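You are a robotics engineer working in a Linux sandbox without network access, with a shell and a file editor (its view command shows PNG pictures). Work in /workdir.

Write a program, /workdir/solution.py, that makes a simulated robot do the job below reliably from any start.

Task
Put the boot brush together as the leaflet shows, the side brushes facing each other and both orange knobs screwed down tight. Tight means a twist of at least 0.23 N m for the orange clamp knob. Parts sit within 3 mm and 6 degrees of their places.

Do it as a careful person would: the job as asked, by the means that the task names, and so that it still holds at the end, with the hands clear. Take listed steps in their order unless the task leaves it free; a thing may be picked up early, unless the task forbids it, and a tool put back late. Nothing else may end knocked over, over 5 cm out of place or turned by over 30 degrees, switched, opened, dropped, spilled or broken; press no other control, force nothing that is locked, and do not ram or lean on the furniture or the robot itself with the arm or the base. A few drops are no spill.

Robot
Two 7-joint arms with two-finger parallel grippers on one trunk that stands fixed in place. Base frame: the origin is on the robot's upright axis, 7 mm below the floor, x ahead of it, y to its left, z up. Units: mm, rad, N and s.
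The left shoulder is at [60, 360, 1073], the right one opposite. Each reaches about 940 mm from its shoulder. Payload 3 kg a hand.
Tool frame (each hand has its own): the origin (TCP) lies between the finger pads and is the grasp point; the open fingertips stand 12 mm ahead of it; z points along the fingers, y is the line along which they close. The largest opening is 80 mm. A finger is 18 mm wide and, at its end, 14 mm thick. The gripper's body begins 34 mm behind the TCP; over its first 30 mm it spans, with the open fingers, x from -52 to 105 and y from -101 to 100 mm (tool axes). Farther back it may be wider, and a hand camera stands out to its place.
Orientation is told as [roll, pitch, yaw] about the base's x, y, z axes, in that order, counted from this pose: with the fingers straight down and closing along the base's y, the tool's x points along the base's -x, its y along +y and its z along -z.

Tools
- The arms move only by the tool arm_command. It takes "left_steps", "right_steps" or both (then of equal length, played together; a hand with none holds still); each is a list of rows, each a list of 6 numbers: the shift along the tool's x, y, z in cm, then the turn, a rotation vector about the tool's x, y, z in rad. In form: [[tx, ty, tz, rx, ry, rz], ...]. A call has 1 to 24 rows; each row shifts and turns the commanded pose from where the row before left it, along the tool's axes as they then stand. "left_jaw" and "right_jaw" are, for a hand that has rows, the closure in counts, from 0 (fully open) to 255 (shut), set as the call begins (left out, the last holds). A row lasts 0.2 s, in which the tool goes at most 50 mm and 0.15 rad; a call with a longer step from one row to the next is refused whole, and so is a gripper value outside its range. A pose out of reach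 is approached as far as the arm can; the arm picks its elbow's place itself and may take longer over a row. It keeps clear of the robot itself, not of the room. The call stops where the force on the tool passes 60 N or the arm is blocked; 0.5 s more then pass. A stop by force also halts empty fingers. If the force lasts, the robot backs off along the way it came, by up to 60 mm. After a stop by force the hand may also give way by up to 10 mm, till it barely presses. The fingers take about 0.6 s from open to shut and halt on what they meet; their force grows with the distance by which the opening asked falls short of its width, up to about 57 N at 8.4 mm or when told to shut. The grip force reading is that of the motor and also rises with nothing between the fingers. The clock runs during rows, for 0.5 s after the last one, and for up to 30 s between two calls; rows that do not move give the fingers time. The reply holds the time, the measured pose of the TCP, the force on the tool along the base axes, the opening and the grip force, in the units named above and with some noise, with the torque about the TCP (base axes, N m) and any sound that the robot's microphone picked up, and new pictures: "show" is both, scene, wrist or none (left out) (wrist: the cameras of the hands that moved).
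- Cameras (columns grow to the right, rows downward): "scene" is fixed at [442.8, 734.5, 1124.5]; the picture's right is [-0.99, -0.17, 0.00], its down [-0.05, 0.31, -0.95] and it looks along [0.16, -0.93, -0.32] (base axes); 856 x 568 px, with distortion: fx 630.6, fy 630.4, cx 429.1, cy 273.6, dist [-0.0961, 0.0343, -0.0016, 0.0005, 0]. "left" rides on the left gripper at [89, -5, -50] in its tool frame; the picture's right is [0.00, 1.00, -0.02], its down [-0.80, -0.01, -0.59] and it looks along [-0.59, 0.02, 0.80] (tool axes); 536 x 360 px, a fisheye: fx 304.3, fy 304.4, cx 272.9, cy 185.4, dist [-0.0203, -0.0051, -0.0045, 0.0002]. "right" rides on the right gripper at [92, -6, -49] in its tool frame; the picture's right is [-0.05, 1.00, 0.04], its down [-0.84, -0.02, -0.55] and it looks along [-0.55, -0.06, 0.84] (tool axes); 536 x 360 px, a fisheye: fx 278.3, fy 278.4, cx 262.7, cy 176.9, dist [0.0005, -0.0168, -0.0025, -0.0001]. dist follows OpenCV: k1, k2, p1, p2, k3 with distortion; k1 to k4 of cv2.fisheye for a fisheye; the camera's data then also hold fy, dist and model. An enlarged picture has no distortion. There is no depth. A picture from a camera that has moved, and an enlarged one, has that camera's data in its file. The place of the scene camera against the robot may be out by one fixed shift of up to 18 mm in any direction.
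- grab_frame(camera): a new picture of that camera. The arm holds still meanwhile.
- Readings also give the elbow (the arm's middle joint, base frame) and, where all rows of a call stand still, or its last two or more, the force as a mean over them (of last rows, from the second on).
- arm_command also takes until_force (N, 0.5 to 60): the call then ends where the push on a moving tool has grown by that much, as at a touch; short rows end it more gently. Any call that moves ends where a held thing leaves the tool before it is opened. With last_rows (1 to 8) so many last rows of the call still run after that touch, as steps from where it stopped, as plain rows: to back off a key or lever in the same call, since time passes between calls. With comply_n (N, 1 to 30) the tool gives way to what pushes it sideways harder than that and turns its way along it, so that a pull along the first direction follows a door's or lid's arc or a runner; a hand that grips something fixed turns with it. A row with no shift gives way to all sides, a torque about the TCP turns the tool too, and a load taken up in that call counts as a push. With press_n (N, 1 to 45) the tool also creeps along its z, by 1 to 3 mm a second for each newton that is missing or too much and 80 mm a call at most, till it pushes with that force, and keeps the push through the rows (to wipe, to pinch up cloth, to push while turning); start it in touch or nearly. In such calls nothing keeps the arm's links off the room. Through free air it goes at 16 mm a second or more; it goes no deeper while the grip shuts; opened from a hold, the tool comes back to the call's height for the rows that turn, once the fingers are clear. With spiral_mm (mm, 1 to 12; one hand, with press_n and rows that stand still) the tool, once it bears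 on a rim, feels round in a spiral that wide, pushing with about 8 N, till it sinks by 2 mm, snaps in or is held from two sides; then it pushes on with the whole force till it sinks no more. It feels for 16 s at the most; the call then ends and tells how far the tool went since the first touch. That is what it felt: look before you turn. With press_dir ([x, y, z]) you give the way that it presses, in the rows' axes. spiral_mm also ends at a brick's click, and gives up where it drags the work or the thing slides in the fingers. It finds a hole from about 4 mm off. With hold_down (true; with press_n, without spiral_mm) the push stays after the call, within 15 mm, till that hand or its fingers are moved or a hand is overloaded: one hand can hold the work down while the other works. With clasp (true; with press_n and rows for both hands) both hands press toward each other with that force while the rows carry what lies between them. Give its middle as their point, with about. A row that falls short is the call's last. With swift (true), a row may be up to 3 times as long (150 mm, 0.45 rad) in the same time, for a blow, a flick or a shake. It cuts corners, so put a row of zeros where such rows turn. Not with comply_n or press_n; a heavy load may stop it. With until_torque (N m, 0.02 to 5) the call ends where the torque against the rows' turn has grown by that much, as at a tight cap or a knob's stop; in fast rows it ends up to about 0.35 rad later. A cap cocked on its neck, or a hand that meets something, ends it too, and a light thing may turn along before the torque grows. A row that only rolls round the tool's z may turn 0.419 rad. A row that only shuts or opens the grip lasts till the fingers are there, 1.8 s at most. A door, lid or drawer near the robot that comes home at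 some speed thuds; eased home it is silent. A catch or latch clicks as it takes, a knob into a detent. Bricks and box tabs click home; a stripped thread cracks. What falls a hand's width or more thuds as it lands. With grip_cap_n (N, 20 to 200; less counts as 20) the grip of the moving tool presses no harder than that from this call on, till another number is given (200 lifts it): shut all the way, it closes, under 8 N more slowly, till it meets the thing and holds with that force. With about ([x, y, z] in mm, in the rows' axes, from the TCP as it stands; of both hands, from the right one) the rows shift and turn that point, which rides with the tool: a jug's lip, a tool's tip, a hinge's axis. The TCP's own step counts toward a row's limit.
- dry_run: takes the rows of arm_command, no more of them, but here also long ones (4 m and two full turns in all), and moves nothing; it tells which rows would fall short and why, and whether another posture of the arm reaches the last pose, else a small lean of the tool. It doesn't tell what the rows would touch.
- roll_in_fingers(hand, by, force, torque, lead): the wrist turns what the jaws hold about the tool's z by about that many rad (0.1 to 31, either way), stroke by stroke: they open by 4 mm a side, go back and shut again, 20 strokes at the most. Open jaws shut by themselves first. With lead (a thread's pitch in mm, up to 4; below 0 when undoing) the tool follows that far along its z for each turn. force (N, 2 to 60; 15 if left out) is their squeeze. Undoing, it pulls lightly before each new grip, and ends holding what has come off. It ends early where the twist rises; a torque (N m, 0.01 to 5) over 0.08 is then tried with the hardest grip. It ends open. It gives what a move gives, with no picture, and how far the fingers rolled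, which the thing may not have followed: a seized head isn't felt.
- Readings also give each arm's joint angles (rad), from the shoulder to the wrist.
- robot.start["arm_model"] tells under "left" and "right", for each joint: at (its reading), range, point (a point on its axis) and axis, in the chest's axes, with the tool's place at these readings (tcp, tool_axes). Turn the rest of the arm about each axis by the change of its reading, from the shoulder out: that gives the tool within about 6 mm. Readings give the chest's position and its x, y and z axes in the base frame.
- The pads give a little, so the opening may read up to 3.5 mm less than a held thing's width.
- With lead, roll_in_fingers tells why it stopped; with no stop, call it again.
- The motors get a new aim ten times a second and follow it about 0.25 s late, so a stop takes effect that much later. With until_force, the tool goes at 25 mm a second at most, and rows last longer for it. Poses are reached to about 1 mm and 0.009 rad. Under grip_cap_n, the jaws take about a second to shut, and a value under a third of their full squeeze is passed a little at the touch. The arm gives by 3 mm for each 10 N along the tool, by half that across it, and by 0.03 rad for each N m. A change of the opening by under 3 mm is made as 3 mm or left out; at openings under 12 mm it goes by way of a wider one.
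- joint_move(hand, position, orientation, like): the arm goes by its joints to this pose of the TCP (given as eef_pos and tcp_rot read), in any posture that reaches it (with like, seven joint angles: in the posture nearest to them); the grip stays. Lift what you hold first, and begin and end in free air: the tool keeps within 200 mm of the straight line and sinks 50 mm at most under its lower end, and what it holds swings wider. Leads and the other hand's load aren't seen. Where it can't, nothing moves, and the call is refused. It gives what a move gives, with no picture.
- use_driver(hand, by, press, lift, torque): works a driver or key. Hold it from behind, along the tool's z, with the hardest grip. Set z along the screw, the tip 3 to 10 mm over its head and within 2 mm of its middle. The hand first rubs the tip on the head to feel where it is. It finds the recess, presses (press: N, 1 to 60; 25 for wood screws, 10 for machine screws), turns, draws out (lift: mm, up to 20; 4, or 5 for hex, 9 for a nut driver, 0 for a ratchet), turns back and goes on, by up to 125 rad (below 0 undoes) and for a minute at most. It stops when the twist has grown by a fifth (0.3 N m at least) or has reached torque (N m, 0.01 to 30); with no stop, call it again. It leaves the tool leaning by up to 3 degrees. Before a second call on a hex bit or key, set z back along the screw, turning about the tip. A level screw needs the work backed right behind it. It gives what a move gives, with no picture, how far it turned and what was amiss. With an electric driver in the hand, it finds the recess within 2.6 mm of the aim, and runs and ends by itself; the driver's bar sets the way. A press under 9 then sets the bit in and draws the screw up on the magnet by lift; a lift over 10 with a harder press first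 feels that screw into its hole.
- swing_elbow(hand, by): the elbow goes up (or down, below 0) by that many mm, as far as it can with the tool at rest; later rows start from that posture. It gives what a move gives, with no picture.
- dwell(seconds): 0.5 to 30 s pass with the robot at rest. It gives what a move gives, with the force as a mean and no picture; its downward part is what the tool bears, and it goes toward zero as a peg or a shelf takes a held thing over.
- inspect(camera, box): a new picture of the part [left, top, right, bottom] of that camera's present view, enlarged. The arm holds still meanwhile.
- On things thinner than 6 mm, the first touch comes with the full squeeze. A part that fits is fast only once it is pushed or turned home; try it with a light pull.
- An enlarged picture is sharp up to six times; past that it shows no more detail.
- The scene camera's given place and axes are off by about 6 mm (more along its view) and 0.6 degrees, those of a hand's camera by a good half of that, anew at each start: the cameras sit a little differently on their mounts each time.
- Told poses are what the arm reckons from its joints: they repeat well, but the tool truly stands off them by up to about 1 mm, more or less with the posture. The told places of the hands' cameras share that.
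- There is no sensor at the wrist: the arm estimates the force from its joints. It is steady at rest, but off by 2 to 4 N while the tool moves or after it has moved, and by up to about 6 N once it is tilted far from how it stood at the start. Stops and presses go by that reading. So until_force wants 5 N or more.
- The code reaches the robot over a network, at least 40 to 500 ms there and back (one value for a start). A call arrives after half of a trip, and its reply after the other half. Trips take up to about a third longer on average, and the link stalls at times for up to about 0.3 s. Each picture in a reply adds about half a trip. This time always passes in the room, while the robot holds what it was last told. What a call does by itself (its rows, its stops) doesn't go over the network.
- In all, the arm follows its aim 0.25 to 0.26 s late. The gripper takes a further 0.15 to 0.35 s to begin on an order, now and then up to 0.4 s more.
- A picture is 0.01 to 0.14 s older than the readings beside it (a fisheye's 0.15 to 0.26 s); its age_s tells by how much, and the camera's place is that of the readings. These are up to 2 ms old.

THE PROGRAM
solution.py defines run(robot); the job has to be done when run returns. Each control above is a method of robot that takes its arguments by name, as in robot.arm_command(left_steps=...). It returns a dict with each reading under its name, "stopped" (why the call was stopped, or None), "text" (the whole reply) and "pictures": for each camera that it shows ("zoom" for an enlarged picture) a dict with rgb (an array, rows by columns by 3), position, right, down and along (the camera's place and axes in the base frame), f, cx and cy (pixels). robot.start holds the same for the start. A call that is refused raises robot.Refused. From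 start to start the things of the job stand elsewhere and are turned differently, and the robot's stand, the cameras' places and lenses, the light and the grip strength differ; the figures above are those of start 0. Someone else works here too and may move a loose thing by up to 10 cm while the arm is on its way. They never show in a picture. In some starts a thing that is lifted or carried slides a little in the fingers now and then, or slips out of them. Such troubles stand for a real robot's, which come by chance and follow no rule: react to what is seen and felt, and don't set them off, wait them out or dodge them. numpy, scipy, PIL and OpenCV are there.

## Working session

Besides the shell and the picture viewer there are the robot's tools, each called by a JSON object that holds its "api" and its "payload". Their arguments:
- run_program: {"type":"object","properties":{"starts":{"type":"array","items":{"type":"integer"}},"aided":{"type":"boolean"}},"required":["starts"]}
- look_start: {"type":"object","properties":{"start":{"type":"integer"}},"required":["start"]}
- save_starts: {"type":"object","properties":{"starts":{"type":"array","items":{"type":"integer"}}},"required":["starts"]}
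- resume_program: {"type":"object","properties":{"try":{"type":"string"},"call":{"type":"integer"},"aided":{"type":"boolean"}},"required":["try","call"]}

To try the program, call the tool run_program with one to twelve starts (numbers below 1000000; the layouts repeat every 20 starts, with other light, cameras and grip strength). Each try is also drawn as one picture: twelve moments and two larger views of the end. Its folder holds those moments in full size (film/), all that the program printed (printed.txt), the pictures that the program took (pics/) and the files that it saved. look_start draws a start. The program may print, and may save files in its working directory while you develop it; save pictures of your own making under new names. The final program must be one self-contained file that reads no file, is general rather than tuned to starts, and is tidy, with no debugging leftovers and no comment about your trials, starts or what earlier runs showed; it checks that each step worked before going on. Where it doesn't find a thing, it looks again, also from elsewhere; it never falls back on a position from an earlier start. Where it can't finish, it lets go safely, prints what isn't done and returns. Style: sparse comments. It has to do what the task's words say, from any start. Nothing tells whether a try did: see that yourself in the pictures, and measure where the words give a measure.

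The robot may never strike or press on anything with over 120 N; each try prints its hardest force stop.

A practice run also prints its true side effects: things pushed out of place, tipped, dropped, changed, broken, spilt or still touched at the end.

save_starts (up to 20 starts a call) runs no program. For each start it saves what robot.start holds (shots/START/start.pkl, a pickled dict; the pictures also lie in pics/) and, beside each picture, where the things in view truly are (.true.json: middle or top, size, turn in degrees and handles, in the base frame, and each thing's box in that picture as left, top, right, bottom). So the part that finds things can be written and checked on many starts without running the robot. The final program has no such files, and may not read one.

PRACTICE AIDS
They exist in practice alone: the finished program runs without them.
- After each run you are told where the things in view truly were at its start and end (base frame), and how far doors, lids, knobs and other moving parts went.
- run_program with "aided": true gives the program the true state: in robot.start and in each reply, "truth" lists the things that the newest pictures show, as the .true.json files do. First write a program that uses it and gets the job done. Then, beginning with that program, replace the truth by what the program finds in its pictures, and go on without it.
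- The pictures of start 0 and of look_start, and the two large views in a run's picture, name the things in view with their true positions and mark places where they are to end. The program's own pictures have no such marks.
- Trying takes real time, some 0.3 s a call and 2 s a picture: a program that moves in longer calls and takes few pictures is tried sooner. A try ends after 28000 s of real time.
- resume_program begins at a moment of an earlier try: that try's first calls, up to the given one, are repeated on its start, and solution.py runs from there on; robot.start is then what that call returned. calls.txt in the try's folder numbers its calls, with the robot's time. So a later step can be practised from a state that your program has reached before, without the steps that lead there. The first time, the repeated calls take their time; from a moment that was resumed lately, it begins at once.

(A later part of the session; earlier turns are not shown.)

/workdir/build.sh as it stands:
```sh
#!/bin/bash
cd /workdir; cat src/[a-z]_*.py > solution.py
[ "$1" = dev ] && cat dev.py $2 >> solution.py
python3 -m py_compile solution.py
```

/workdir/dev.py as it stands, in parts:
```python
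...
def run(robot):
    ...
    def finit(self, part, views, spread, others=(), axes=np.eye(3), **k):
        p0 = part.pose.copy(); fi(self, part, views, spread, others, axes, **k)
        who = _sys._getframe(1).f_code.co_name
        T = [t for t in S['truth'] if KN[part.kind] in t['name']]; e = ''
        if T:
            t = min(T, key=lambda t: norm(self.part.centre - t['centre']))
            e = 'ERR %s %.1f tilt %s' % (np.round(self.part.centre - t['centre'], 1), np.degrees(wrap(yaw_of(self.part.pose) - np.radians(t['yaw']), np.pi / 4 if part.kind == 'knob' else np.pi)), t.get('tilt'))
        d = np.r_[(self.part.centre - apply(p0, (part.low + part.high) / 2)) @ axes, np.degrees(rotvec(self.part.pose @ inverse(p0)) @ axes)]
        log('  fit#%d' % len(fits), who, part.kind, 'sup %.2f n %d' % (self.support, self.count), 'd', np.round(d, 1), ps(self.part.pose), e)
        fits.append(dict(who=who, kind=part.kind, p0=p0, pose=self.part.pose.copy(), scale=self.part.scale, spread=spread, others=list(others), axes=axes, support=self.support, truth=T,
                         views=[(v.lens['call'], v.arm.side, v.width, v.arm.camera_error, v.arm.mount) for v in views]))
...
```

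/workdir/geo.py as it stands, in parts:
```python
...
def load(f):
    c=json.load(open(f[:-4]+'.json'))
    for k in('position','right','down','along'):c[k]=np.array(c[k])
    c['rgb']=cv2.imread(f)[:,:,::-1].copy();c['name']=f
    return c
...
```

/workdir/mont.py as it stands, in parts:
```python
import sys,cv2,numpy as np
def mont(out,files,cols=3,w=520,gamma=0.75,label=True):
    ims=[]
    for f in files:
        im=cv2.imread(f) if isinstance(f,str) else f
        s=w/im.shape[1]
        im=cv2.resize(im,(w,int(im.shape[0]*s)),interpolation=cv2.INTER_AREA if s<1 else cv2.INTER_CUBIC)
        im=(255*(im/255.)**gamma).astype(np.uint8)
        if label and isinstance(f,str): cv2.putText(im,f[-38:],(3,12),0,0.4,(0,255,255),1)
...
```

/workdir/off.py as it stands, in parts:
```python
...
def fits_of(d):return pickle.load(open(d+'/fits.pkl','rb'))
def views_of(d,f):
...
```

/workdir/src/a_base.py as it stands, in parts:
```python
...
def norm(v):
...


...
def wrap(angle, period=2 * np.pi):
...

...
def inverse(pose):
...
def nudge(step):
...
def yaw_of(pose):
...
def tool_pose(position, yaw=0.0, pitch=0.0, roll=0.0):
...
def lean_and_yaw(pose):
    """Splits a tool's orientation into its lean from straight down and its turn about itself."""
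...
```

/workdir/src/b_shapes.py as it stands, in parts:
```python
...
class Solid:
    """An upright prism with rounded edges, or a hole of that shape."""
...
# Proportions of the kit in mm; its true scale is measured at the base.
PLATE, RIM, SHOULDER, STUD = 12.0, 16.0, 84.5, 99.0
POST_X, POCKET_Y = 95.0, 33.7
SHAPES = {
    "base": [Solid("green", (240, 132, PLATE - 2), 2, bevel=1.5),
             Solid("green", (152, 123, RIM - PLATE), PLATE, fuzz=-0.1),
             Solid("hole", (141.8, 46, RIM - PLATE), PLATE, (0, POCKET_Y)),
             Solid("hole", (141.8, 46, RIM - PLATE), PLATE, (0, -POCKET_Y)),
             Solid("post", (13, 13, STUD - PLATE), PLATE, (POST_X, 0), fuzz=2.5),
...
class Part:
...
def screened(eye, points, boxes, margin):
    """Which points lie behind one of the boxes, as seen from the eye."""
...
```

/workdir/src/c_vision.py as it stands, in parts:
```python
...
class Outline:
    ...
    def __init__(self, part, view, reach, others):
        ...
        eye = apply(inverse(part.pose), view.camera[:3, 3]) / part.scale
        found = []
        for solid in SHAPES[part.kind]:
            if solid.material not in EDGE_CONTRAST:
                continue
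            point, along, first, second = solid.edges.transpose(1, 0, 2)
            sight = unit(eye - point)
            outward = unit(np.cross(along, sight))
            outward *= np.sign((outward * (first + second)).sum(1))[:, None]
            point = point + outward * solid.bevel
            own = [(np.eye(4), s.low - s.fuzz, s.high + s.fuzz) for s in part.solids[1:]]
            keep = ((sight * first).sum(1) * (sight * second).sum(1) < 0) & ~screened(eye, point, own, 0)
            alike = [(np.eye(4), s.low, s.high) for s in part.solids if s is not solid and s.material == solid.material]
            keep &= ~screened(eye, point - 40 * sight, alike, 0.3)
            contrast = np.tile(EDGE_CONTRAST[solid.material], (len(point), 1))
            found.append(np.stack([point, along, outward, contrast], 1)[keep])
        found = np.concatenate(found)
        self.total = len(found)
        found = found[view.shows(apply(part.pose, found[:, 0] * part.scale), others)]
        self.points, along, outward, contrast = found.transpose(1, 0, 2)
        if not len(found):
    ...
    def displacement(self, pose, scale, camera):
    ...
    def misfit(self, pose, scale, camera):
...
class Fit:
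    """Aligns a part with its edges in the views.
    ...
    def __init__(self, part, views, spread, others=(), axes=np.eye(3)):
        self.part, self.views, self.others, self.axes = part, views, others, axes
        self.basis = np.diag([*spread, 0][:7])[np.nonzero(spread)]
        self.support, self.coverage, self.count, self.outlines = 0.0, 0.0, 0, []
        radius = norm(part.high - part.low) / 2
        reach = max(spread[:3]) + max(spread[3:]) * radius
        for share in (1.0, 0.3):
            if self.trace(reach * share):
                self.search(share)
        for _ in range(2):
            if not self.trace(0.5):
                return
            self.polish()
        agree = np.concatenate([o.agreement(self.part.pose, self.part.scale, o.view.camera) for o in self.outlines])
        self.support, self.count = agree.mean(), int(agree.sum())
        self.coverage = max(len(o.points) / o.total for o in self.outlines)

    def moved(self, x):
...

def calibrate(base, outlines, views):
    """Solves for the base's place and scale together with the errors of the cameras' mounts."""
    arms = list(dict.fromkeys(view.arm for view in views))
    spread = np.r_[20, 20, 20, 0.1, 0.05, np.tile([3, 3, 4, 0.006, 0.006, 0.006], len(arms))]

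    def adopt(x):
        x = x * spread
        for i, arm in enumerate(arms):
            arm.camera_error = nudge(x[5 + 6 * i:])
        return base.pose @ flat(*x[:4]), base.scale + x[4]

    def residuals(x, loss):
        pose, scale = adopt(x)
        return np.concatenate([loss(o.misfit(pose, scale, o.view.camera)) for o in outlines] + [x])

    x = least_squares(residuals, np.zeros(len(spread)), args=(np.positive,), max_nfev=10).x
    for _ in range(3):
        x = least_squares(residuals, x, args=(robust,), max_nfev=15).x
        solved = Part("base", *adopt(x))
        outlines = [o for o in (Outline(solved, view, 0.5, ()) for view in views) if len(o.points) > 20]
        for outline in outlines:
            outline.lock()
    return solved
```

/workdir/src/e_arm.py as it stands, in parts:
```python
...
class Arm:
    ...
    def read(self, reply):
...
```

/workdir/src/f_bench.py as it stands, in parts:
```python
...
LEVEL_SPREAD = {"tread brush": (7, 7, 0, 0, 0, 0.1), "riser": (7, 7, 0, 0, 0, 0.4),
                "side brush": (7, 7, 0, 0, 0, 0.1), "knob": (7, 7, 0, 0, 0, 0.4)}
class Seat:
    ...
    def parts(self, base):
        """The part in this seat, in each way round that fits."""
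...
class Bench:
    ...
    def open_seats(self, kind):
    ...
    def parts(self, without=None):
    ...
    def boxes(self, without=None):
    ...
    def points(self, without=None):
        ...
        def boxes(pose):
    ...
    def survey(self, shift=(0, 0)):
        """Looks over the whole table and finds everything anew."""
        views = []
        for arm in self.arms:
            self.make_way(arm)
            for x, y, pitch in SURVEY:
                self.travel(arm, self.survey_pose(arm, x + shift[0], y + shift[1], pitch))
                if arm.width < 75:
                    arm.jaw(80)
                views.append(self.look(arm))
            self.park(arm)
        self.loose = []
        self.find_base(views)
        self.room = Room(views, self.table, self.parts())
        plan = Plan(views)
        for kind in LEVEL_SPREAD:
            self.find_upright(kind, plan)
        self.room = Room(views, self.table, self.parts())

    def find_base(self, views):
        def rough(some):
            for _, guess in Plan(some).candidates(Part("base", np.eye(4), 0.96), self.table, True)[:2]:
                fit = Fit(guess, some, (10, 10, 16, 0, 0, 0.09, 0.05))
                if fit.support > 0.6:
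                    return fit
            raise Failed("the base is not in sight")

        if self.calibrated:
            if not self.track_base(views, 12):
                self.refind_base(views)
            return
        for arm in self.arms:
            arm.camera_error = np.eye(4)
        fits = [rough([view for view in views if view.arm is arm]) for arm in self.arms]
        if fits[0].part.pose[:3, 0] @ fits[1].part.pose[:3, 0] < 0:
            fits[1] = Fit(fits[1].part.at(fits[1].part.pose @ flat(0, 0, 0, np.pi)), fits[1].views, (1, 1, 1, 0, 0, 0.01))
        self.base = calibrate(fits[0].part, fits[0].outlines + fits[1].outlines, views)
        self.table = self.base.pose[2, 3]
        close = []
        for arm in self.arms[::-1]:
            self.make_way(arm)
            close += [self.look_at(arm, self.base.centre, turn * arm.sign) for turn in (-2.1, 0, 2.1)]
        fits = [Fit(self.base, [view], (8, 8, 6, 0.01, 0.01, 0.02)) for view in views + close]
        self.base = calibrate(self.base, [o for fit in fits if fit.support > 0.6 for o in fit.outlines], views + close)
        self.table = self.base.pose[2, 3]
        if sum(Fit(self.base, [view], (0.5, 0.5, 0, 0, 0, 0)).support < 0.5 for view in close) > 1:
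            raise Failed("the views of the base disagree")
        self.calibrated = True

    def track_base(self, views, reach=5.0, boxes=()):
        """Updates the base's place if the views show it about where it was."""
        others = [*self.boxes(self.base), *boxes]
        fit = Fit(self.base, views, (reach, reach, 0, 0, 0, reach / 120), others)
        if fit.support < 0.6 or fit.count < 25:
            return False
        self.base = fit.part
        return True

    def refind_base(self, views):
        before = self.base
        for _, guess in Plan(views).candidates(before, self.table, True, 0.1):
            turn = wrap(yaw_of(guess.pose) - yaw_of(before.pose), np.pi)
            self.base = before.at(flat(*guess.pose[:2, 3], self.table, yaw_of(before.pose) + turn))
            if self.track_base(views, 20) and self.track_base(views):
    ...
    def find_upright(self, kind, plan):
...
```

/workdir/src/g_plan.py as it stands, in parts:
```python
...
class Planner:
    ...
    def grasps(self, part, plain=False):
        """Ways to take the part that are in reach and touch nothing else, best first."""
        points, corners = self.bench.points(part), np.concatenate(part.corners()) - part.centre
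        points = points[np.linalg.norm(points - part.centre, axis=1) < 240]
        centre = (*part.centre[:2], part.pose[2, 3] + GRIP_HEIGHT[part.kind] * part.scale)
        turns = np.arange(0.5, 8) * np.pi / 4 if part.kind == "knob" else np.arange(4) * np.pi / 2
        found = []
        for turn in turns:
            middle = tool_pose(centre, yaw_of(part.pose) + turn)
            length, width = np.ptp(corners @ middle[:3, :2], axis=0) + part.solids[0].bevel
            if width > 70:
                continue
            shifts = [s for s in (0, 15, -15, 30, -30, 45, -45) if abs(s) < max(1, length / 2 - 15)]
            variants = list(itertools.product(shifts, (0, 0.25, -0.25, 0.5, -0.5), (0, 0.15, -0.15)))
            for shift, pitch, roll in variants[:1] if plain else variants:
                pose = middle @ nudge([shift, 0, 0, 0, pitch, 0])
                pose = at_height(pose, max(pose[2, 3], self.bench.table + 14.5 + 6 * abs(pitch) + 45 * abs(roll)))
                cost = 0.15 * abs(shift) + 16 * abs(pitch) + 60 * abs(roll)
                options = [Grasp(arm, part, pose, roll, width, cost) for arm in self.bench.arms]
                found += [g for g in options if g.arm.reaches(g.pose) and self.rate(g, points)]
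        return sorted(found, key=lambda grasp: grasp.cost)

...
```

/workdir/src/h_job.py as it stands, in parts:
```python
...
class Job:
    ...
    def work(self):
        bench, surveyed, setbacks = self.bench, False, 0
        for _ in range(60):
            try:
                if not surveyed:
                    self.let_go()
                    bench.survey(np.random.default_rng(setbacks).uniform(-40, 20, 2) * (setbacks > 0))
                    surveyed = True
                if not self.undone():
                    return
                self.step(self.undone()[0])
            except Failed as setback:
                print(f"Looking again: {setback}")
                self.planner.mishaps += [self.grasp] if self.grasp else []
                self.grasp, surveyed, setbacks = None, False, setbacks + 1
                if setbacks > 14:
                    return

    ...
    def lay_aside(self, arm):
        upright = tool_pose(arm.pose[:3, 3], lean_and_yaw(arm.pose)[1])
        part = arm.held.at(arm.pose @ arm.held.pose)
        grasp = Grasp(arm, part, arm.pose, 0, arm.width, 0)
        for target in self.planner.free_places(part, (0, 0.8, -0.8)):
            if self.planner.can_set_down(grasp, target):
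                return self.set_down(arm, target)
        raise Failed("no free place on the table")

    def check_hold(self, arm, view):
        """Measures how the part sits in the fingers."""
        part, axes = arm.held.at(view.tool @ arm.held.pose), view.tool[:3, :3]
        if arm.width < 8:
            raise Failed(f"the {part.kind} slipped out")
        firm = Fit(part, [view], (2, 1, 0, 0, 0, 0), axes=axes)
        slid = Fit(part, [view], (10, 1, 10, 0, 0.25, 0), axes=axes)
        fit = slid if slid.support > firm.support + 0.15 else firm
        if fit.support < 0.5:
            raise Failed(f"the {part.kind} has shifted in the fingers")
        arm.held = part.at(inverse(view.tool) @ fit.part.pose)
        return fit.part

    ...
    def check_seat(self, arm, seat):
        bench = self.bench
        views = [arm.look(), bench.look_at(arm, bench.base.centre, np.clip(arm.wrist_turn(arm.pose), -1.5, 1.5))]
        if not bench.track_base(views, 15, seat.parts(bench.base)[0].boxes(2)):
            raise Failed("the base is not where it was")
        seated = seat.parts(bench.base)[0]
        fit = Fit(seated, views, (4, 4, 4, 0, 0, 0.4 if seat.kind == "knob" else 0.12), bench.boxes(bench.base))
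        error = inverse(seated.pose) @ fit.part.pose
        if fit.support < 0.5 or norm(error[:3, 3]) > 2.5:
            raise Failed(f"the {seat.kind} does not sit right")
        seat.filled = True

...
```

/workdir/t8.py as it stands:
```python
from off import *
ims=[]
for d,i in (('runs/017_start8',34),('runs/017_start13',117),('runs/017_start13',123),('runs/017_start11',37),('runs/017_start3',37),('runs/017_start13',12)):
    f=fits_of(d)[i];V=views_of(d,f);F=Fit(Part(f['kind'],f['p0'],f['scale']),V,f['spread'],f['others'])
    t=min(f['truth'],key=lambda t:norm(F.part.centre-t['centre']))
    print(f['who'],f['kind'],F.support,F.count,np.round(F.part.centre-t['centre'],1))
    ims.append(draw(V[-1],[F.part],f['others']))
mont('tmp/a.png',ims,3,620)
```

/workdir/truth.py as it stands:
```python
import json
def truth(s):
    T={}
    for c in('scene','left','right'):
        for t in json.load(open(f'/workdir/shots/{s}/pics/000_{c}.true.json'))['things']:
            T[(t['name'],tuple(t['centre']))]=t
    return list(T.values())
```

View /workdir/tmp/a.png

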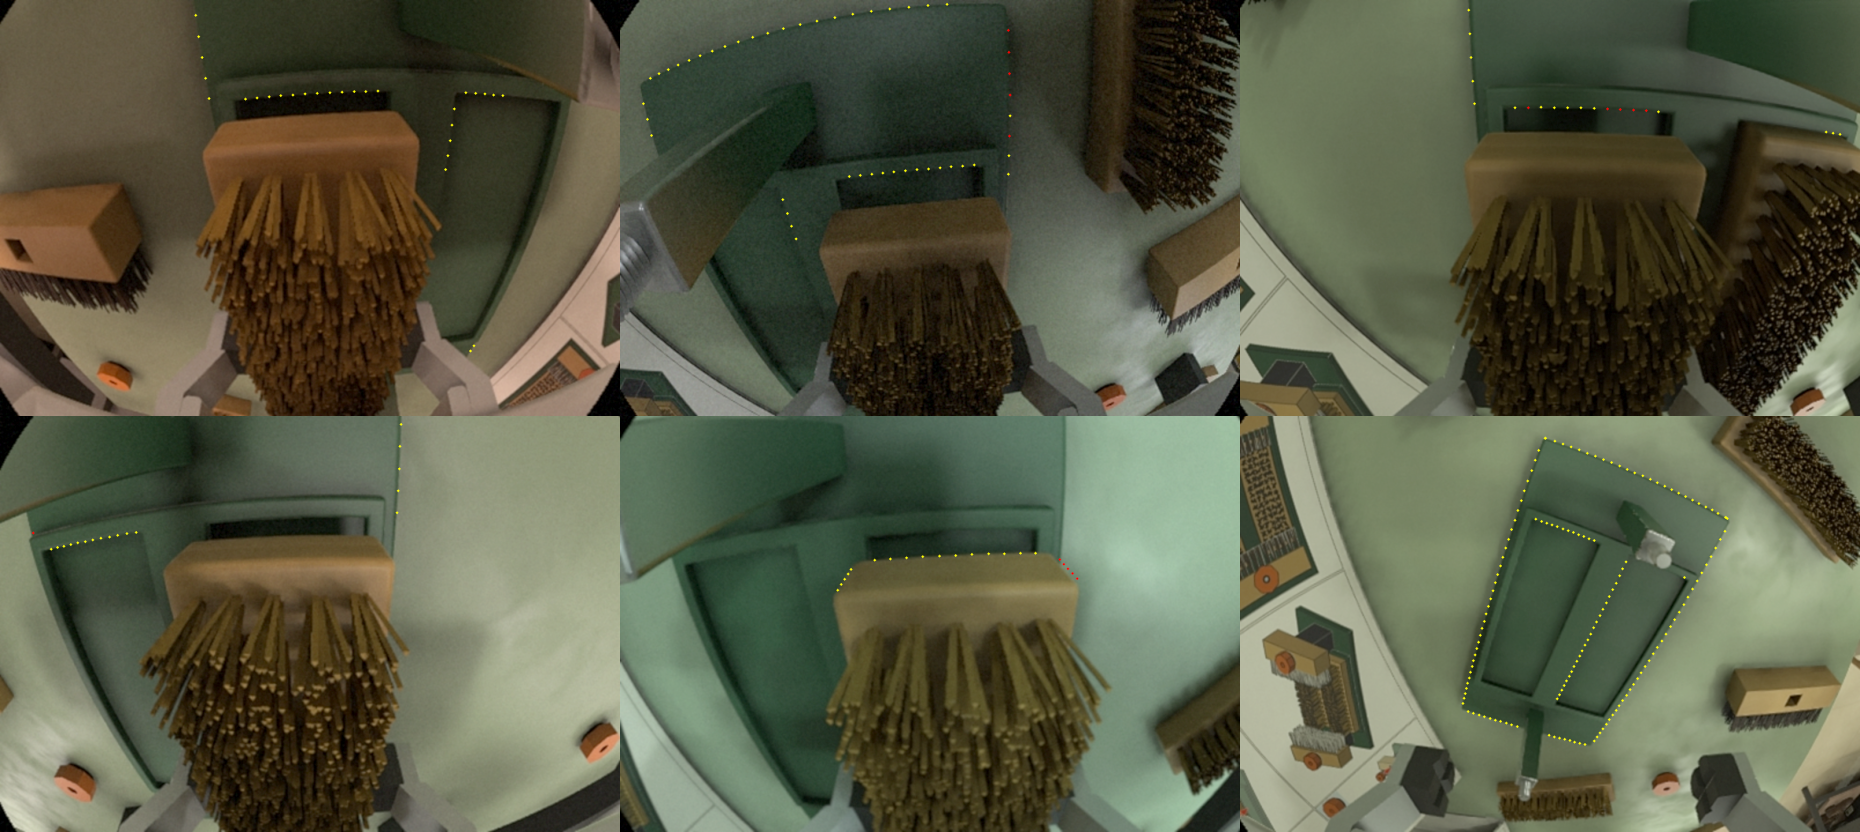

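```bash
cd /workdir && python3 - <<'E'
p='src/c_vision.py';s=open(p).read()
s=s.replace('''            keep = ((sight * first).sum(1) * (sight * second).sum(1) < 0) & ~screened(eye, point, own, 0)
''','''            keep = sight[:, 2] > 0.1 if solid.hollow else (sight * first).sum(1) * (sight * second).sum(1) < 0
            keep &= ~screened(eye, point, own, 0)
''')
s=s.replace('''            outward *= np.sign((outward * (first + second)).sum(1))[:, None]
''','''            outward *= np.sign((outward * (first if solid.hollow else first + second)).sum(1))[:, None]
''')
open(p,'w').write(s)
E
cat > t9.py <<'E'
from off import *
# fit base geometry jointly with per-view pose on close views
def mk(g):
    SHAPES['base'][:4]=[Solid("green",(240,g[0],PLATE-g[1]),g[1],bevel=1.5),Solid("green",(g[2],g[3],g[4]-PLATE),PLATE,fuzz=-.1),Solid("hole",(g[5],g[6],g[4]-PLATE),PLATE,(0,g[7])),Solid("hole",(g[5],g[6],g[4]-PLATE),PLATE,(0,-g[7]))]
g0=np.array([132,2,152,123,16,141.8,46,33.7])
D=[]
for n in (3,8,11,13):
    d=f'runs/017_start{n}';F=[f for f in fits_of(d) if f['who']=='find_base' and len(f['views'])==1][:12]
    s=[t for t in truth(n) if t['name']=='boot brush base'][0]['size'][0]/240
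    for f in F[6:]:D.append((views_of(d,f),Part('base',f['pose'],f['scale'])))
g=g0.copy()
for it in range(3):
    mk(g);J=[];R=[];sup=[]
    for i,(V,p) in enumerate(D):
        F=Fit(p,V,(1,1,1,.005,.005,.005));D[i]=(V,F.part);p=F.part;o=F.outlines[0];v=V[0];sup.append(F.support)
        r=o.misfit(p.pose,p.scale,v.camera);w=o.weight/np.sqrt(1+(r/.5)**2);r=r/np.sqrt(1+(r/.5)**2)
        d0=o.displacement(p.pose,p.scale,v.camera)
        A=np.array([(o.displacement(p.pose@nudge(e*[1,1,1,.004,.004,.01]),p.scale,v.camera)-d0)*w for e in np.eye(6)]).T
        P=o.points.copy();x,y,z=P.T;cols=[]
        plate=z<PLATE+.5;hole=~plate&(abs(x)<g[5]/2+.1)&(abs(y)<g[7]+g[6]/2+.1);rim=~plate&~hole
        Z=0*x
        for dx,dy,dz in [(Z,plate*y/g[0],Z),(Z,Z,plate*(z<6)),(rim*x/g[2],Z,Z),(Z,rim*y/g[3],Z),(Z,Z,~plate),(hole*x/g[5],Z,Z),(Z,hole*(y-np.sign(y)*g[7])/g[6],Z),(Z,hole*np.sign(y),Z)]:
            o.points=P+np.c_[dx,dy,dz];cols.append((o.displacement(p.pose,p.scale,v.camera)-d0)*w)
        B=np.array(cols).T;A=np.r_[A,np.eye(6)*.3];B=np.r_[B,np.zeros((6,8))];r=np.r_[r,np.zeros(6)]
        Q=np.eye(len(A))-A@np.linalg.pinv(A);J.append(Q@B);R.append(Q@r)
    J=np.r_[np.concatenate(J),np.eye(8)*.5];R=np.r_[np.concatenate(R),np.zeros(8)]
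    g=g-np.linalg.lstsq(J,R,rcond=None)[0];print(np.round(g,2),R.std().round(3),np.mean(sup).round(3),np.min(sup).round(2),np.sqrt(np.diag(np.linalg.inv(J.T@J))).round(2))
E
python3 t9.py; python3 t8.py
```

```text
[131.74   3.12 152.   123.    16.95 142.24  46.31  33.22] 0.256 0.911 0.72 [0.12 0.42 2.   2.   0.14 0.12 0.07 0.04]
[131.68   3.28 152.   123.    17.21 142.36  46.33  33.08] 0.226 0.942 0.83 [0.12 0.42 2.   2.   0.12 0.11 0.06 0.04]
[131.66   3.17 152.   122.71  17.26 142.4   46.35  33.04] 0.219 0.942 0.83 [0.12 0.42 2.   0.5  0.12 0.11 0.06 0.04]
track_base base 0.9310344827586207 54 [ 1.5  0.9 -0.6]
track_base base 0.9090909090909091 60 [ 0.7 -0.  -1.1]
track_base base 0.7058823529411765 12 [-1.   0.8 -1.1]
track_base base 0.8409090909090909 37 [0.3 2.5 0.3]
check_hold tread brush 0.7619047619047619 16 [-0.9 -0.2 -1.7]
find_base base 0.9561752988047809 240 [-2.2  0.9  0.4]
```

```bash
cd /workdir && ls shots/0 shots/0/pics start0/pics; python3 -c "
import json
T=json.load(open('shots/0/pics/000_scene.true.json'))
T=T if isinstance(T,list) else T.get('things',T)
for t in T[:14]: print(t)
" | cut -c1-400; python3 - <<'E'
import pickle,numpy as np
F=pickle.load(open('/workdir/runs/017_start13/fits.pkl','rb'))
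for k in ('tread brush','riser','side brush','base'):
    f=[f for f in F if f['kind']==k][-1]
    print([(t['centre'],t['yaw'],t['size']) for t in f['truth']],f['scale'])
E
```

```text
shots/0:
pics
start.pkl

shots/0/pics:
000_left.json
000_left.png
000_left.true.json
000_right.json
000_right.png
000_right.true.json
000_scene.json
000_scene.png
000_scene.true.json

start0/pics:
000_left.json
000_left.png
000_right.json
000_right.png
000_scene.json
000_scene.png
{'name': 'boot brush base', 'centre': [710.0, 14.0, 794.0], 'size': [228.0, 125.0, 94.0], 'yaw': -10.0, 'tilt': 0, 'foot_top_z': [747.0, 841.0], 'box': [217, 280, 414, 390]}
{'name': 'flat tread brush', 'centre': [418.0, -134.0, 766.0], 'size': [133.0, 42.0, 38.0], 'yaw': 88.0, 'tilt': 0, 'foot_top_z': [747.0, 785.0], 'box': [524, 288, 556, 346]}
{'name': 'black riser', 'centre': [612.0, -140.0, 768.0], 'size': [29.0, 42.0, 41.0], 'yaw': -179.0, 'tilt': 0, 'foot_top_z': [747.0, 788.0], 'box': [401, 286, 424, 321]}
{'name': 'dark side brush', 'centre': [492.0, 99.0, 762.0], 'size': [53.0, 114.0, 30.0], 'yaw': 97.0, 'tilt': 0, 'foot_top_z': [747.0, 778.0], 'box': [426, 367, 527, 414]}
{'name': 'flat tread brush', 'centre': [483.0, -203.0, 766.0], 'size': [133.0, 42.0, 38.0], 'yaw': 76.0, 'tilt': 0, 'foot_top_z': [747.0, 785.0], 'box': [473, 272, 523, 323]}
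{'name': 'black riser', 'centre': [747.0, -145.0, 768.0], 'size': [29.0, 42.0, 41.0], 'yaw': -32.0, 'tilt': 0, 'foot_top_z': [747.0, 788.0], 'box': [311, 280, 345, 315]}
{'name': 'dark side brush', 'centre': [692.0, -247.0, 762.0], 'size': [53.0, 114.0, 30.0], 'yaw': -1.0, 'tilt': 0, 'foot_top_z': [747.0, 778.0], 'box': [353, 262, 400, 302]}
{'name': 'orange clamp knob', 'centre': [497.0, 247.0, 755.0], 'size': [32.0, 32.0, 16.0], 'yaw': -51.0, 'tilt': 0, 'foot_top_z': [747.0, 763.0], 'box': [438, 456, 472, 489]}
{'name': 'orange clamp knob', 'centre': [481.0, -33.0, 755.0], 'size': [32.0, 32.0, 16.0], 'yaw': -58.0, 'tilt': 0, 'foot_top_z': [747.0, 763.0], 'box': [481, 337, 505, 356]}
{'name': 'silver stud', 'centre': [587.0, 364.0, 769.0], 'size': [18.0, 18.0, 20.0], 'yaw': -84.0, 'tilt': 0, 'foot_top_z': [760.0, 779.0], 'box': [310, 523, 333, 550]}
{'name': 'red heel stud', 'centre': [582.0, 409.0, 772.0], 'size': [18.0, 18.0, 24.0], 'yaw': -84.0, 'tilt': 0, 'foot_top_z': [760.0, 784.0], 'box': [295, 560, 319, 580]}
{'name': 'long stud block', 'centre': [580.0, 431.0, 756.0], 'size': [175.0, 44.0, 18.0], 'yaw': -84.0, 'tilt': 0, 'foot_top_z': [747.0, 765.0], 'box': [279, 522, 355, 580]}
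{'name': 'silver stud', 'centre': [578.0, 453.0, 769.0], 'size': [18.0, 18.0, 20.0], 'yaw': -84.0, 'tilt': 0, 'foot_top_z': [760.0, 779.0]}
[([662.0, 29.0, 779.0], -125.0, [137.0, 43.0, 39.0]), ([715.0, -9.0, 779.0], 55.0, [137.0, 43.0, 39.0])] 0.9786307696369642
[([741.0, 86.0, 780.0], -125.0, [29.0, 43.0, 42.0]), ([636.0, -66.0, 780.0], -124.0, [29.0, 43.0, 42.0])] 0.9786307696369642
[([644.0, -56.0, 817.0], 55.0, [55.0, 117.0, 31.0]), ([735.0, 76.0, 817.0], -124.0, [55.0, 117.0, 31.0])] 0.9786307696369642
[([689.0, 10.0, 796.0], -125.0, [235.0, 129.0, 97.0])] 0.9786307696369642
```

```bash
cd /workdir && python3 - <<'E'
p='src/b_shapes.py';s=open(p).read()
s=s.replace("12.0, 16.0, 84.5","12.0, 17.0, 84.5").replace("95.0, 33.7","95.0, 33.0").replace("(240, 132, PLATE - 2), 2,","(240, 131.8, PLATE - 3), 3,").replace("(141.8, 46,","(142.3, 46.3,")
open(p,'w').write(s)
E
cat > t8.py <<'E'
from off import *
for n in (3,8,11,13):
    d=f'runs/017_start{n}';FF=fits_of(d);o=[]
    for i,f in enumerate(FF):
        if f['who']=='track_base' and len(f['views'])==1:
            V=views_of(d,f);F=Fit(Part(f['kind'],f['p0'],f['scale']),V,f['spread'],f['others'])
            t=min(f['truth'],key=lambda t:norm(F.part.centre-t['centre']))
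            o.append('%d %s %.2f %d %s %.1f'%(i,FF[i-1]['kind'][0],F.support,F.count,np.round(F.part.centre-t['centre'],1)[:2],np.degrees(wrap(yaw_of(F.part.pose)-np.radians(t['yaw']),np.pi))))
    print(n,' | '.join(o))
E
python3 t8.py
```

```text
3 39 t 0.86 66 [-1.4  0.6] 0.7
8 34 t 0.99 79 [1.2 0.8] 0.1 | 51 t 0.87 71 [0.4 0.4] -0.0 | 69 t 0.89 67 [0.  1.1] 0.3 | 88 t 0.97 77 [1.2 1. ] 0.2 | 120 t 0.88 72 [0.6 0.3] -0.1 | 137 t 0.95 75 [0.8 0.8] 0.3 | 154 t 0.93 56 [1.2 1.2] 0.3 | 189 t 0.97 72 [0.8 0.1] -0.1 | 210 t 0.98 79 [1.2 0.8] 0.1 | 228 t 0.96 76 [1.3 0.5] 0.4 | 278 t 0.97 56 [1.3 0.9] 0.3
11 37 t 0.93 63 [0.  1.8] 0.1 | 56 t 0.90 63 [0.8 0.9] -0.2 | 75 t 0.88 65 [-1.3  1. ] 0.4 | 110 t 0.90 69 [1.1 1.4] 0.1 | 129 t 0.88 61 [0.7 0.6] -0.2 | 148 t 0.95 53 [-0.5  1. ] 0.5 | 167 t 0.83 44 [-1.1  1.7] 0.9 | 185 t 0.94 74 [1.1 1.2] 0.1 | 204 t 0.93 63 [0.1 2.2] 0.2 | 223 t 0.94 48 [0.9 1.8] 0.8 | 242 t 0.91 59 [-1.1  0.2] 0.2 | 248 t 1.00 36 [-1.5 -0.3] 0.0 | 266 t 1.00 19 [-1.9 -0.7] -0.3 | 285 t 0.89 16 [ 0.3 -1.1] 0.8 | 304 t 1.00 37 [-1.4 -0.3] -0.0
13 37 t 0.96 77 [0.5 0.4] -0.5 | 56 t 0.91 74 [0.5 0.4] -0.5 | 76 t 0.89 74 [-0.5  0.7] -0.4 | 97 t 0.93 68 [0.6 0.6] -0.6 | 117 t 0.92 73 [0.5 0.1] -0.5 | 123 t 0.83 20 [-0.8  0.8] -0.2 | 141 t 0.79 19 [0.9 0.3] -0.6 | 162 t 0.71 17 [ 3.7 -1.9] -0.8 | 180 t 0.92 23 [-0.6  0.4] -0.4 | 198 t 0.00 0 [0.2 0.2] -0.5 | 219 t 0.98 48 [0.4 0.3] -0.5 | 225 r 0.91 95 [-0.3 -0.1] 0.2 | 231 r 0.72 73 [-0.6  0.2] 0.4 | 237 s 0.93 53 [ 0.4 -0.1] 0.6 | 240 s 0.92 54 [0.1 0. ] 0.5 | 246 s 1.00 19 [-0.4  0.3] 0.3 | 266 s 0.97 58 [0.6 0.2] 0.1 | 272 k 1.00 19 [-0.   0.3] 0.2 | 289 k 1.00 29 [-0.2  0.2] 0.2 | 304 k 0.82 18 [-0.  -0.2] -0.7 | 319 k 0.96 27 [-0.4 -0.1] 0.1 | 335 k 0.79 23 [0.1 0.7] 0.1
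```

```bash
cd /workdir && python3 - <<'E'
p='src/c_vision.py';s=open(p).read()
s=s.replace('''        self.support, self.coverage, self.count, self.outlines = 0.0, 0.0, 0, []
''','''        self.support, self.visible, self.outlines = 0.0, 0, []
''')
s=s.replace('''        self.support, self.count = agree.mean(), int(agree.sum())
        self.coverage = max(len(o.points) / o.total for o in self.outlines)
''','''        self.support, self.visible = agree.mean(), len(agree)
''')
s=s.replace('''def calibrate(base''','''def refit(part, views, near, far, others=(), axes=np.eye(3)):
    """The fit close to the expected pose, unless one farther off is clearly better."""
    fits = [Fit(part, views, spread, others, axes) for spread in (near, far)]
    return fits[fits[1].support > fits[0].support + 0.15 and fits[1].visible > 0.7 * fits[0].visible]


def calibrate(base''')
s=s.replace("return fits[fits[1].support > fits[0].support + 0.15 and fits[1].visible > 0.7 * fits[0].visible]","return fits[1] if fits[1].support > fits[0].support + 0.15 and fits[1].visible > 0.7 * fits[0].visible else fits[0]")
open(p,'w').write(s)

p='src/f_bench.py';s=open(p).read()
s=s.replace("(8, 8, 6, 0.01, 0.01, 0.02)","(10, 10, 10, 0.01, 0.01, 0.025)")
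s=s.replace('''        """Updates the base's place if the views show it about where it was."""
        others = [*self.boxes(self.base), *boxes]
        fit = Fit(self.base, views, (reach, reach, 0, 0, 0, reach / 120), others)
        if fit.support < 0.6 or fit.count < 25:
            return False
        self.base = fit.part
        return True
''','''        """Updates the base's place if the views show it about where it was."""
        others = [*self.boxes(self.base), *boxes]
        fit = refit(self.base, views, (1.5, 1.5, 0, 0, 0, 0.01), (reach, reach, 0, 0, 0, reach / 120), others)
        if fit.support > 0.6 and fit.visible > 40:
            self.base = fit.part
        return fit.support > 0.6 or fit.visible < 25

    def sits(self, seat, views):
        """Whether the views show a part in the seat."""
        seated = seat.parts(self.base)[0]
        fit = Fit(seated, views, (4, 4, 4, 0, 0, 0.4 if seat.kind == "knob" else 0.12), self.boxes(self.base))
        return fit.support > 0.55 and norm(fit.part.centre - seated.centre) < 3
''')
s=s.replace('''        for kind in LEVEL_SPREAD:
            self.find_upright(kind, plan)
''','''        for kind in LEVEL_SPREAD:
            for seat in self.open_seats(kind):
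                seat.filled = self.sits(seat, views)
            self.find_upright(kind, plan)
''')
open(p,'w').write(s)

p='src/h_job.py';s=open(p).read()
s=s.replace('''        firm = Fit(part, [view], (2, 1, 0, 0, 0, 0), axes=axes)
        slid = Fit(part, [view], (10, 1, 10, 0, 0.25, 0), axes=axes)
        fit = slid if slid.support > firm.support + 0.15 else firm
        if fit.support < 0.5:
''','''        fit = refit(part, [view], (2, 1, 0, 0, 0, 0), (10, 1, 10, 0, 0.25, 0), axes=axes)
        if fit.visible and fit.support < 0.5:
''')
s=s.replace('''        seated = seat.parts(bench.base)[0]
        fit = Fit(seated, views, (4, 4, 4, 0, 0, 0.4 if seat.kind == "knob" else 0.12), bench.boxes(bench.base))
        error = inverse(seated.pose) @ fit.part.pose
        if fit.support < 0.5 or norm(error[:3, 3]) > 2.5:
''','''        if not bench.sits(seat, views):
''')
s=s.replace("        upright = tool_pose(arm.pose[:3, 3], lean_and_yaw(arm.pose)[1])\n","")
open(p,'w').write(s)
p='src/g_plan.py';s=open(p).read()
s=s.replace("cost = 0.15 * abs(shift) +","cost = 0.2 * abs(shift) - 0.08 * shift +")
open(p,'w').write(s)
p='dev.py';s=open(p).read()
s=s.replace("self.count","self.visible").replace("who = _sys._getframe(1).f_code.co_name","who = _sys._getframe(1)\n        while who.f_code.co_name in ('refit', '<listcomp>', '<genexpr>'): who = who.f_back\n        who = who.f_code.co_name")
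open(p,'w').write(s)
E
sed -i 's/if setbacks > 14:/if setbacks > 5:/' src/h_job.py; ./build.sh dev && echo ok
```

```text
ok
```

{"api": "run_program", "payload": {"starts": [0,3,8,11,13,15], "aided": true}}

```text
start 0: the program ran to its end; ended at 663 s after 319 calls; force stops 0; side effects: none; picture: runs/018_start0/film.png
truly, at the start (base frame, mm): boot brush base middle [710.0, 14.0, 794.0], turned -10.0 degrees; flat tread brush middle [418.0, -134.0, 766.0], turned 88.0 degrees; black riser middle [612.0, -140.0, 768.0], turned -179.0 degrees; dark side brush middle [492.0, 99.0, 762.0], turned 97.0 degrees; flat tread brush middle [483.0, -203.0, 766.0], turned 76.0 degrees; black riser middle [747.0, -145.0, 768.0], turned -32.0 degrees; dark side brush middle [692.0, -247.0, 762.0], turned -1.0 degrees; orange clamp knob middle [497.0, 247.0, 755.0], turned -51.0 degrees; orange clamp knob middle [481.0, -33.0, 755.0], turned -58.0 degrees; silver stud middle [587.0, 364.0, 769.0], turned -84.0 degrees; red heel stud middle [582.0, 409.0, 772.0], turned -84.0 degrees; long stud block middle [580.0, 431.0, 756.0], turned -84.0 degrees; silver stud middle [578.0, 453.0, 769.0], turned -84.0 degrees
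truly, at the end (base frame, mm): boot brush base middle [677.0, 1.0, 794.0], turned -8.0 degrees; flat tread brush middle [673.0, -30.0, 778.0], turned 172.0 degrees; black riser middle [766.0, -12.0, 779.0], turned 172.0 degrees; dark side brush middle [755.0, -11.0, 815.0], turned 172.0 degrees; flat tread brush middle [681.0, 31.0, 778.0], turned -8.0 degrees; black riser middle [588.0, 13.0, 779.0], turned -8.0 degrees; dark side brush middle [600.0, 12.0, 815.0], turned -8.0 degrees; orange clamp knob middle [588.0, 14.0, 838.0], turned -88.0 degrees; orange clamp knob middle [766.0, -12.0, 838.0], turned 43.0 degrees; red heel stud middle [582.0, 409.0, 772.0], turned -84.0 degrees; silver stud middle [578.0, 453.0, 769.0], turned -84.0 degrees; silver stud middle [587.0, 364.0, 769.0], turned -84.0 degrees; silver stud middle [573.0, 498.0, 769.0], turned -84.0 degrees; long stud block middle [580.0, 431.0, 756.0], turned -84.0 degrees
0

start 3: the program ran to its end; ended at 1007 s after 417 calls; force stops 0; side effects: none; picture: runs/018_start3/film.png
truly, at the start (base frame, mm): boot brush base middle [612.0, -75.0, 793.0], turned -92.0 degrees; flat tread brush middle [410.0, -55.0, 764.0], turned 35.0 degrees; black riser middle [563.0, 85.0, 766.0], turned 112.0 degrees; dark side brush middle [695.0, 152.0, 761.0], turned 172.0 degrees; flat tread brush middle [469.0, -305.0, 764.0], turned -8.0 degrees; black riser middle [565.0, -262.0, 766.0], turned 6.0 degrees; dark side brush middle [633.0, -353.0, 761.0], turned 75.0 degrees; orange clamp knob middle [419.0, 147.0, 753.0], turned -14.0 degrees; orange clamp knob middle [410.0, -223.0, 753.0], turned -7.0 degrees; silver stud middle [482.0, 336.0, 767.0], turned -67.0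 degrees; red heel stud middle [465.0, 377.0, 770.0], turned -67.0 degrees
truly, at the end (base frame, mm): boot brush base middle [613.0, -74.0, 793.0], turned -93.0 degrees; flat tread brush middle [645.0, -76.0, 776.0], turned 87.0 degrees; black riser middle [607.0, -165.0, 777.0], turned 87.0 degrees; dark side brush middle [608.0, -153.0, 813.0], turned 86.0 degrees; flat tread brush middle [581.0, -72.0, 776.0], turned 86.0 degrees; black riser middle [619.0, 16.0, 777.0], turned 87.0 degrees; dark side brush middle [618.0, 4.0, 813.0], turned -94.0 degrees; orange clamp knob middle [618.0, 16.0, 836.0], turned -94.0 degrees; orange clamp knob middle [607.0, -165.0, 836.0], turned 176.0 degrees; silver stud middle [482.0, 336.0, 767.0], turned -67.0 degrees; long stud block middle [456.0, 398.0, 754.0], turned -67.0 degrees
truly, parts that move: light switch rocker turns from -7 (shut) to 7 (open) degrees: 7 at the start, 7 to 7 on the way, 7 at the end
2 ng left the tool; the commanded pose is now the measured one; the base is not where it was

start 8: the program ran to its end; ended at 837 s after 429 calls; force stops 0; side effects: none; picture: runs/018_start8/film.png
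truly, at the start (base frame, mm): boot brush base middle [655.0, -3.0, 793.0], turned -88.0 degrees; flat tread brush middle [575.0, 203.0, 764.0], turned 63.0 degrees; black riser middle [450.0, 132.0, 765.0], turned -165.0 degrees; dark side brush middle [729.0, 304.0, 760.0], turned 55.0 degrees; flat tread brush middle [509.0, -247.0, 764.0], turned -118.0 degrees; black riser middle [651.0, -221.0, 765.0], turned 2.0 degrees; dark side brush middle [479.0, 2.0, 760.0], turned -89.0 degrees; orange clamp knob middle [621.0, 300.0, 752.0], turned 79.0 degrees; orange clamp knob middle [439.0, -160.0, 752.0], turned -80.0 degrees; silver stud middle [522.0, 348.0, 766.0], turned -75.0 degrees; red heel stud middle [510.0, 391.0, 769.0], turned -75.0 degrees; long stud block middle [504.0, 413.0, 753.0], turned -75.0 degrees; silver stud middle [498.0, 435.0, 766.0], turned -75.0 degrees; silver stud middle [486.0, 478.0, 766.0], turned -75.0 degrees
truly, at the end (base frame, mm): boot brush base middle [656.0, -3.0, 793.0], turned -87.0 degrees; flat tread brush middle [622.0, -4.0, 776.0], turned -87.0 degrees; black riser middle [660.0, -98.0, 777.0], turned -88.0 degrees; dark side brush middle [652.0, 79.0, 814.0], turned -87.0 degrees; flat tread brush middle [688.0, -1.0, 776.0], turned -88.0 degrees; black riser middle [651.0, 92.0, 777.0], turned 91.0 degrees; dark side brush middle [659.0, -84.0, 814.0], turned 92.0 degrees; orange clamp knob middle [651.0, 92.0, 839.0], turned -24.0 degrees; orange clamp knob middle [660.0, -97.0, 839.0], turned 151.0 degrees; red heel stud middle [510.0, 391.0, 769.0], turned -75.0 degrees; silver stud middle [498.0, 435.0, 766.0], turned -75.0 degrees; silver stud middle [522.0, 348.0, 766.0], turned -75.0 degrees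; silver stud middle [486.0, 478.0, 766.0], turned -75.0 degrees; long stud block middle [504.0, 413.0, 753.0], turned -75.0 degrees; short stud block middle [612.0, 676.0, 753.0], turned -134.0 degrees
truly, parts that move: light switch rocker turns from -7 (shut) to 7 (open) degrees: 7 at the start, 7 to 7 on the way, 7 at the end
4 the base is not where it was; the riser does not sit right; ose now lies on the row's line, as far along as the tool got

start 11: the program ran to its end; ended at 701 s after 357 calls; force stops 0; side effects: none; picture: runs/018_start11/film.png
truly, at the start (base frame, mm): boot brush base middle [619.0, 22.0, 791.0], turned 160.0 degrees; flat tread brush middle [655.0, -190.0, 762.0], turned 9.0 degrees; black riser middle [505.0, 170.0, 763.0], turned 94.0 degrees; dark side brush middle [369.0, 140.0, 758.0], turned -179.0 degrees; flat tread brush middle [690.0, 238.0, 762.0], turned 78.0 degrees; black riser middle [433.0, -29.0, 763.0], turned -47.0 degrees; dark side brush middle [375.0, 313.0, 758.0], turned 9.0 degrees; orange clamp knob middle [576.0, 188.0, 751.0], turned -26.0 degrees; orange clamp knob middle [462.0, -190.0, 751.0], turned 53.0 degrees; silver stud middle [454.0, 387.0, 764.0], turned -67.0 degrees; red heel stud middle [436.0, 429.0, 767.0], turned -67.0 degrees; silver stud middle [419.0, 470.0, 764.0], turned -67.0 degrees; long stud block middle [427.0, 450.0, 751.0], turned -67.0 degrees; boot brush leaflet middle [883.0, 0.0, 865.0], turned -91.0 degrees; silver stud middle [401.0, 512.0, 764.0], turned -67.0 degrees
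truly, at the end (base frame, mm): boot brush base middle [618.0, 23.0, 791.0], turned 160.0 degrees; flat tread brush middle [607.0, -8.0, 774.0], turned 160.0 degrees; black riser middle [530.0, 57.0, 775.0], turned -21.0 degrees; dark side brush middle [695.0, -6.0, 813.0], turned 159.0 degrees; flat tread brush middle [630.0, 54.0, 774.0], turned 160.0 degrees; black riser middle [707.0, -10.0, 775.0], turned -20.0 degrees; dark side brush middle [542.0, 52.0, 813.0], turned -21.0 degrees; orange clamp knob middle [707.0, -10.0, 837.0], turned -97.0 degrees; orange clamp knob middle [530.0, 56.0, 837.0], turned 82.0 degrees; red heel stud middle [436.0, 429.0, 767.0], turned -67.0 degrees; silver stud middle [454.0, 387.0, 764.0], turned -67.0 degrees; silver stud middle [419.0, 470.0, 764.0], turned -67.0 degrees; long stud block middle [427.0, 450.0, 751.0], turned -67.0 degrees; silver stud middle [401.0, 512.0, 764.0], turned -67.0 degrees
2 the riser is not where it was; the riser does not sit right

start 13: the program ran to its end; ended at 769 s after 364 calls; force stops 0; side effects: none; picture: runs/018_start13/film.png
truly, at the start (base frame, mm): boot brush base middle [691.0, 9.0, 796.0], turned -124.0 degrees; flat tread brush middle [762.0, 230.0, 767.0], turned 179.0 degrees; black riser middle [561.0, 299.0, 768.0], turned -65.0 degrees; dark side brush middle [513.0, 127.0, 763.0], turned 76.0 degrees; flat tread brush middle [512.0, -70.0, 767.0], turned -44.0 degrees; black riser middle [539.0, -218.0, 768.0], turned -62.0 degrees; dark side brush middle [725.0, -226.0, 763.0], turned 7.0 degrees; orange clamp knob middle [632.0, 242.0, 756.0], turned -98.0 degrees; orange clamp knob middle [448.0, -180.0, 756.0], turned 150.0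 degrees; silver stud middle [523.0, 422.0, 770.0], turned -148.0 degrees; red heel stud middle [561.0, 446.0, 772.0], turned -148.0 degrees; silver stud middle [599.0, 470.0, 770.0], turned -148.0 degrees; long stud block middle [580.0, 458.0, 756.0], turned -148.0 degrees
truly, at the end (base frame, mm): boot brush base middle [690.0, 12.0, 796.0], turned -123.0 degrees; flat tread brush middle [662.0, 30.0, 779.0], turned -123.0 degrees; black riser middle [740.0, 91.0, 780.0], turned -122.0 degrees; dark side brush middle [647.0, -55.0, 817.0], turned 57.0 degrees; flat tread brush middle [718.0, -5.0, 779.0], turned 57.0 degrees; black riser middle [640.0, -66.0, 780.0], turned -122.0 degrees; dark side brush middle [733.0, 80.0, 817.0], turned -122.0 degrees; orange clamp knob middle [740.0, 91.0, 841.0], turned -66.0 degrees; orange clamp knob middle [640.0, -66.0, 841.0], turned -22.0 degrees; silver stud middle [523.0, 422.0, 770.0], turned -148.0 degrees; red heel stud middle [561.0, 446.0, 772.0], turned -148.0 degrees; silver stud middle [599.0, 470.0, 770.0], turned -148.0 degrees; long stud block middle [580.0, 458.0, 756.0], turned -148.0 degrees; silver stud middle [637.0, 494.0, 770.0], turned -148.0 degrees
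2 the base is not where it was

start 15: the program ran to its end; ended at 833 s after 435 calls; force stops 0; side effects: none; picture: runs/018_start15/film.png
truly, at the start (base frame, mm): boot brush base middle [768.0, -138.0, 791.0], turned 100.0 degrees; flat tread brush middle [570.0, 12.0, 762.0], turned -87.0 degrees; black riser middle [861.0, 49.0, 764.0], turned 0.0 degrees; dark side brush middle [721.0, 60.0, 758.0], turned -147.0 degrees; flat tread brush middle [565.0, -190.0, 762.0], turned 2.0 degrees; black riser middle [487.0, -309.0, 764.0], turned -96.0 degrees; dark side brush middle [761.0, -355.0, 758.0], turned 150.0 degrees; orange clamp knob middle [623.0, 131.0, 751.0], turned 147.0 degrees; orange clamp knob middle [502.0, -386.0, 751.0], turned -163.0 degrees; silver stud middle [588.0, 205.0, 765.0], turned -129.0 degrees; red heel stud middle [616.0, 239.0, 767.0], turned -129.0 degrees; silver stud middle [645.0, 274.0, 765.0], turned -129.0 degrees; long stud block middle [630.0, 257.0, 751.0], turned -129.0 degrees
truly, at the end (base frame, mm): boot brush base middle [850.0, -166.0, 791.0], turned 39.0 degrees; flat tread brush middle [870.0, -192.0, 774.0], turned 39.0 degrees; black riser middle [777.0, -225.0, 775.0], turned 39.0 degrees; dark side brush middle [787.0, -217.0, 812.0], turned 39.0 degrees; flat tread brush middle [830.0, -141.0, 774.0], turned 39.0 degrees; black riser middle [924.0, -107.0, 775.0], turned -142.0 degrees; dark side brush middle [913.0, -115.0, 812.0], turned -141.0 degrees; orange clamp knob middle [777.0, -225.0, 837.0], turned 17.0 degrees; orange clamp knob middle [923.0, -107.0, 837.0], turned 114.0 degrees; silver stud middle [673.0, 309.0, 765.0], turned -129.0 degrees;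 short stud block middle [674.0, 497.0, 751.0], turned -86.0 degrees; silver stud middle [645.0, 274.0, 765.0], turned -129.0 degrees; red heel stud middle [616.0, 239.0, 767.0], turned -129.0 degrees; long stud block middle [630.0, 257.0, 751.0], turned -129.0 degrees; silver stud middle [588.0, 205.0, 765.0], turned -129.0 degrees; orange nozzle middle [697.0, 704.0, 787.0], turned -97.0 degrees
7 the base is not where it was; the base is not in sight; Not fitted: knob
```

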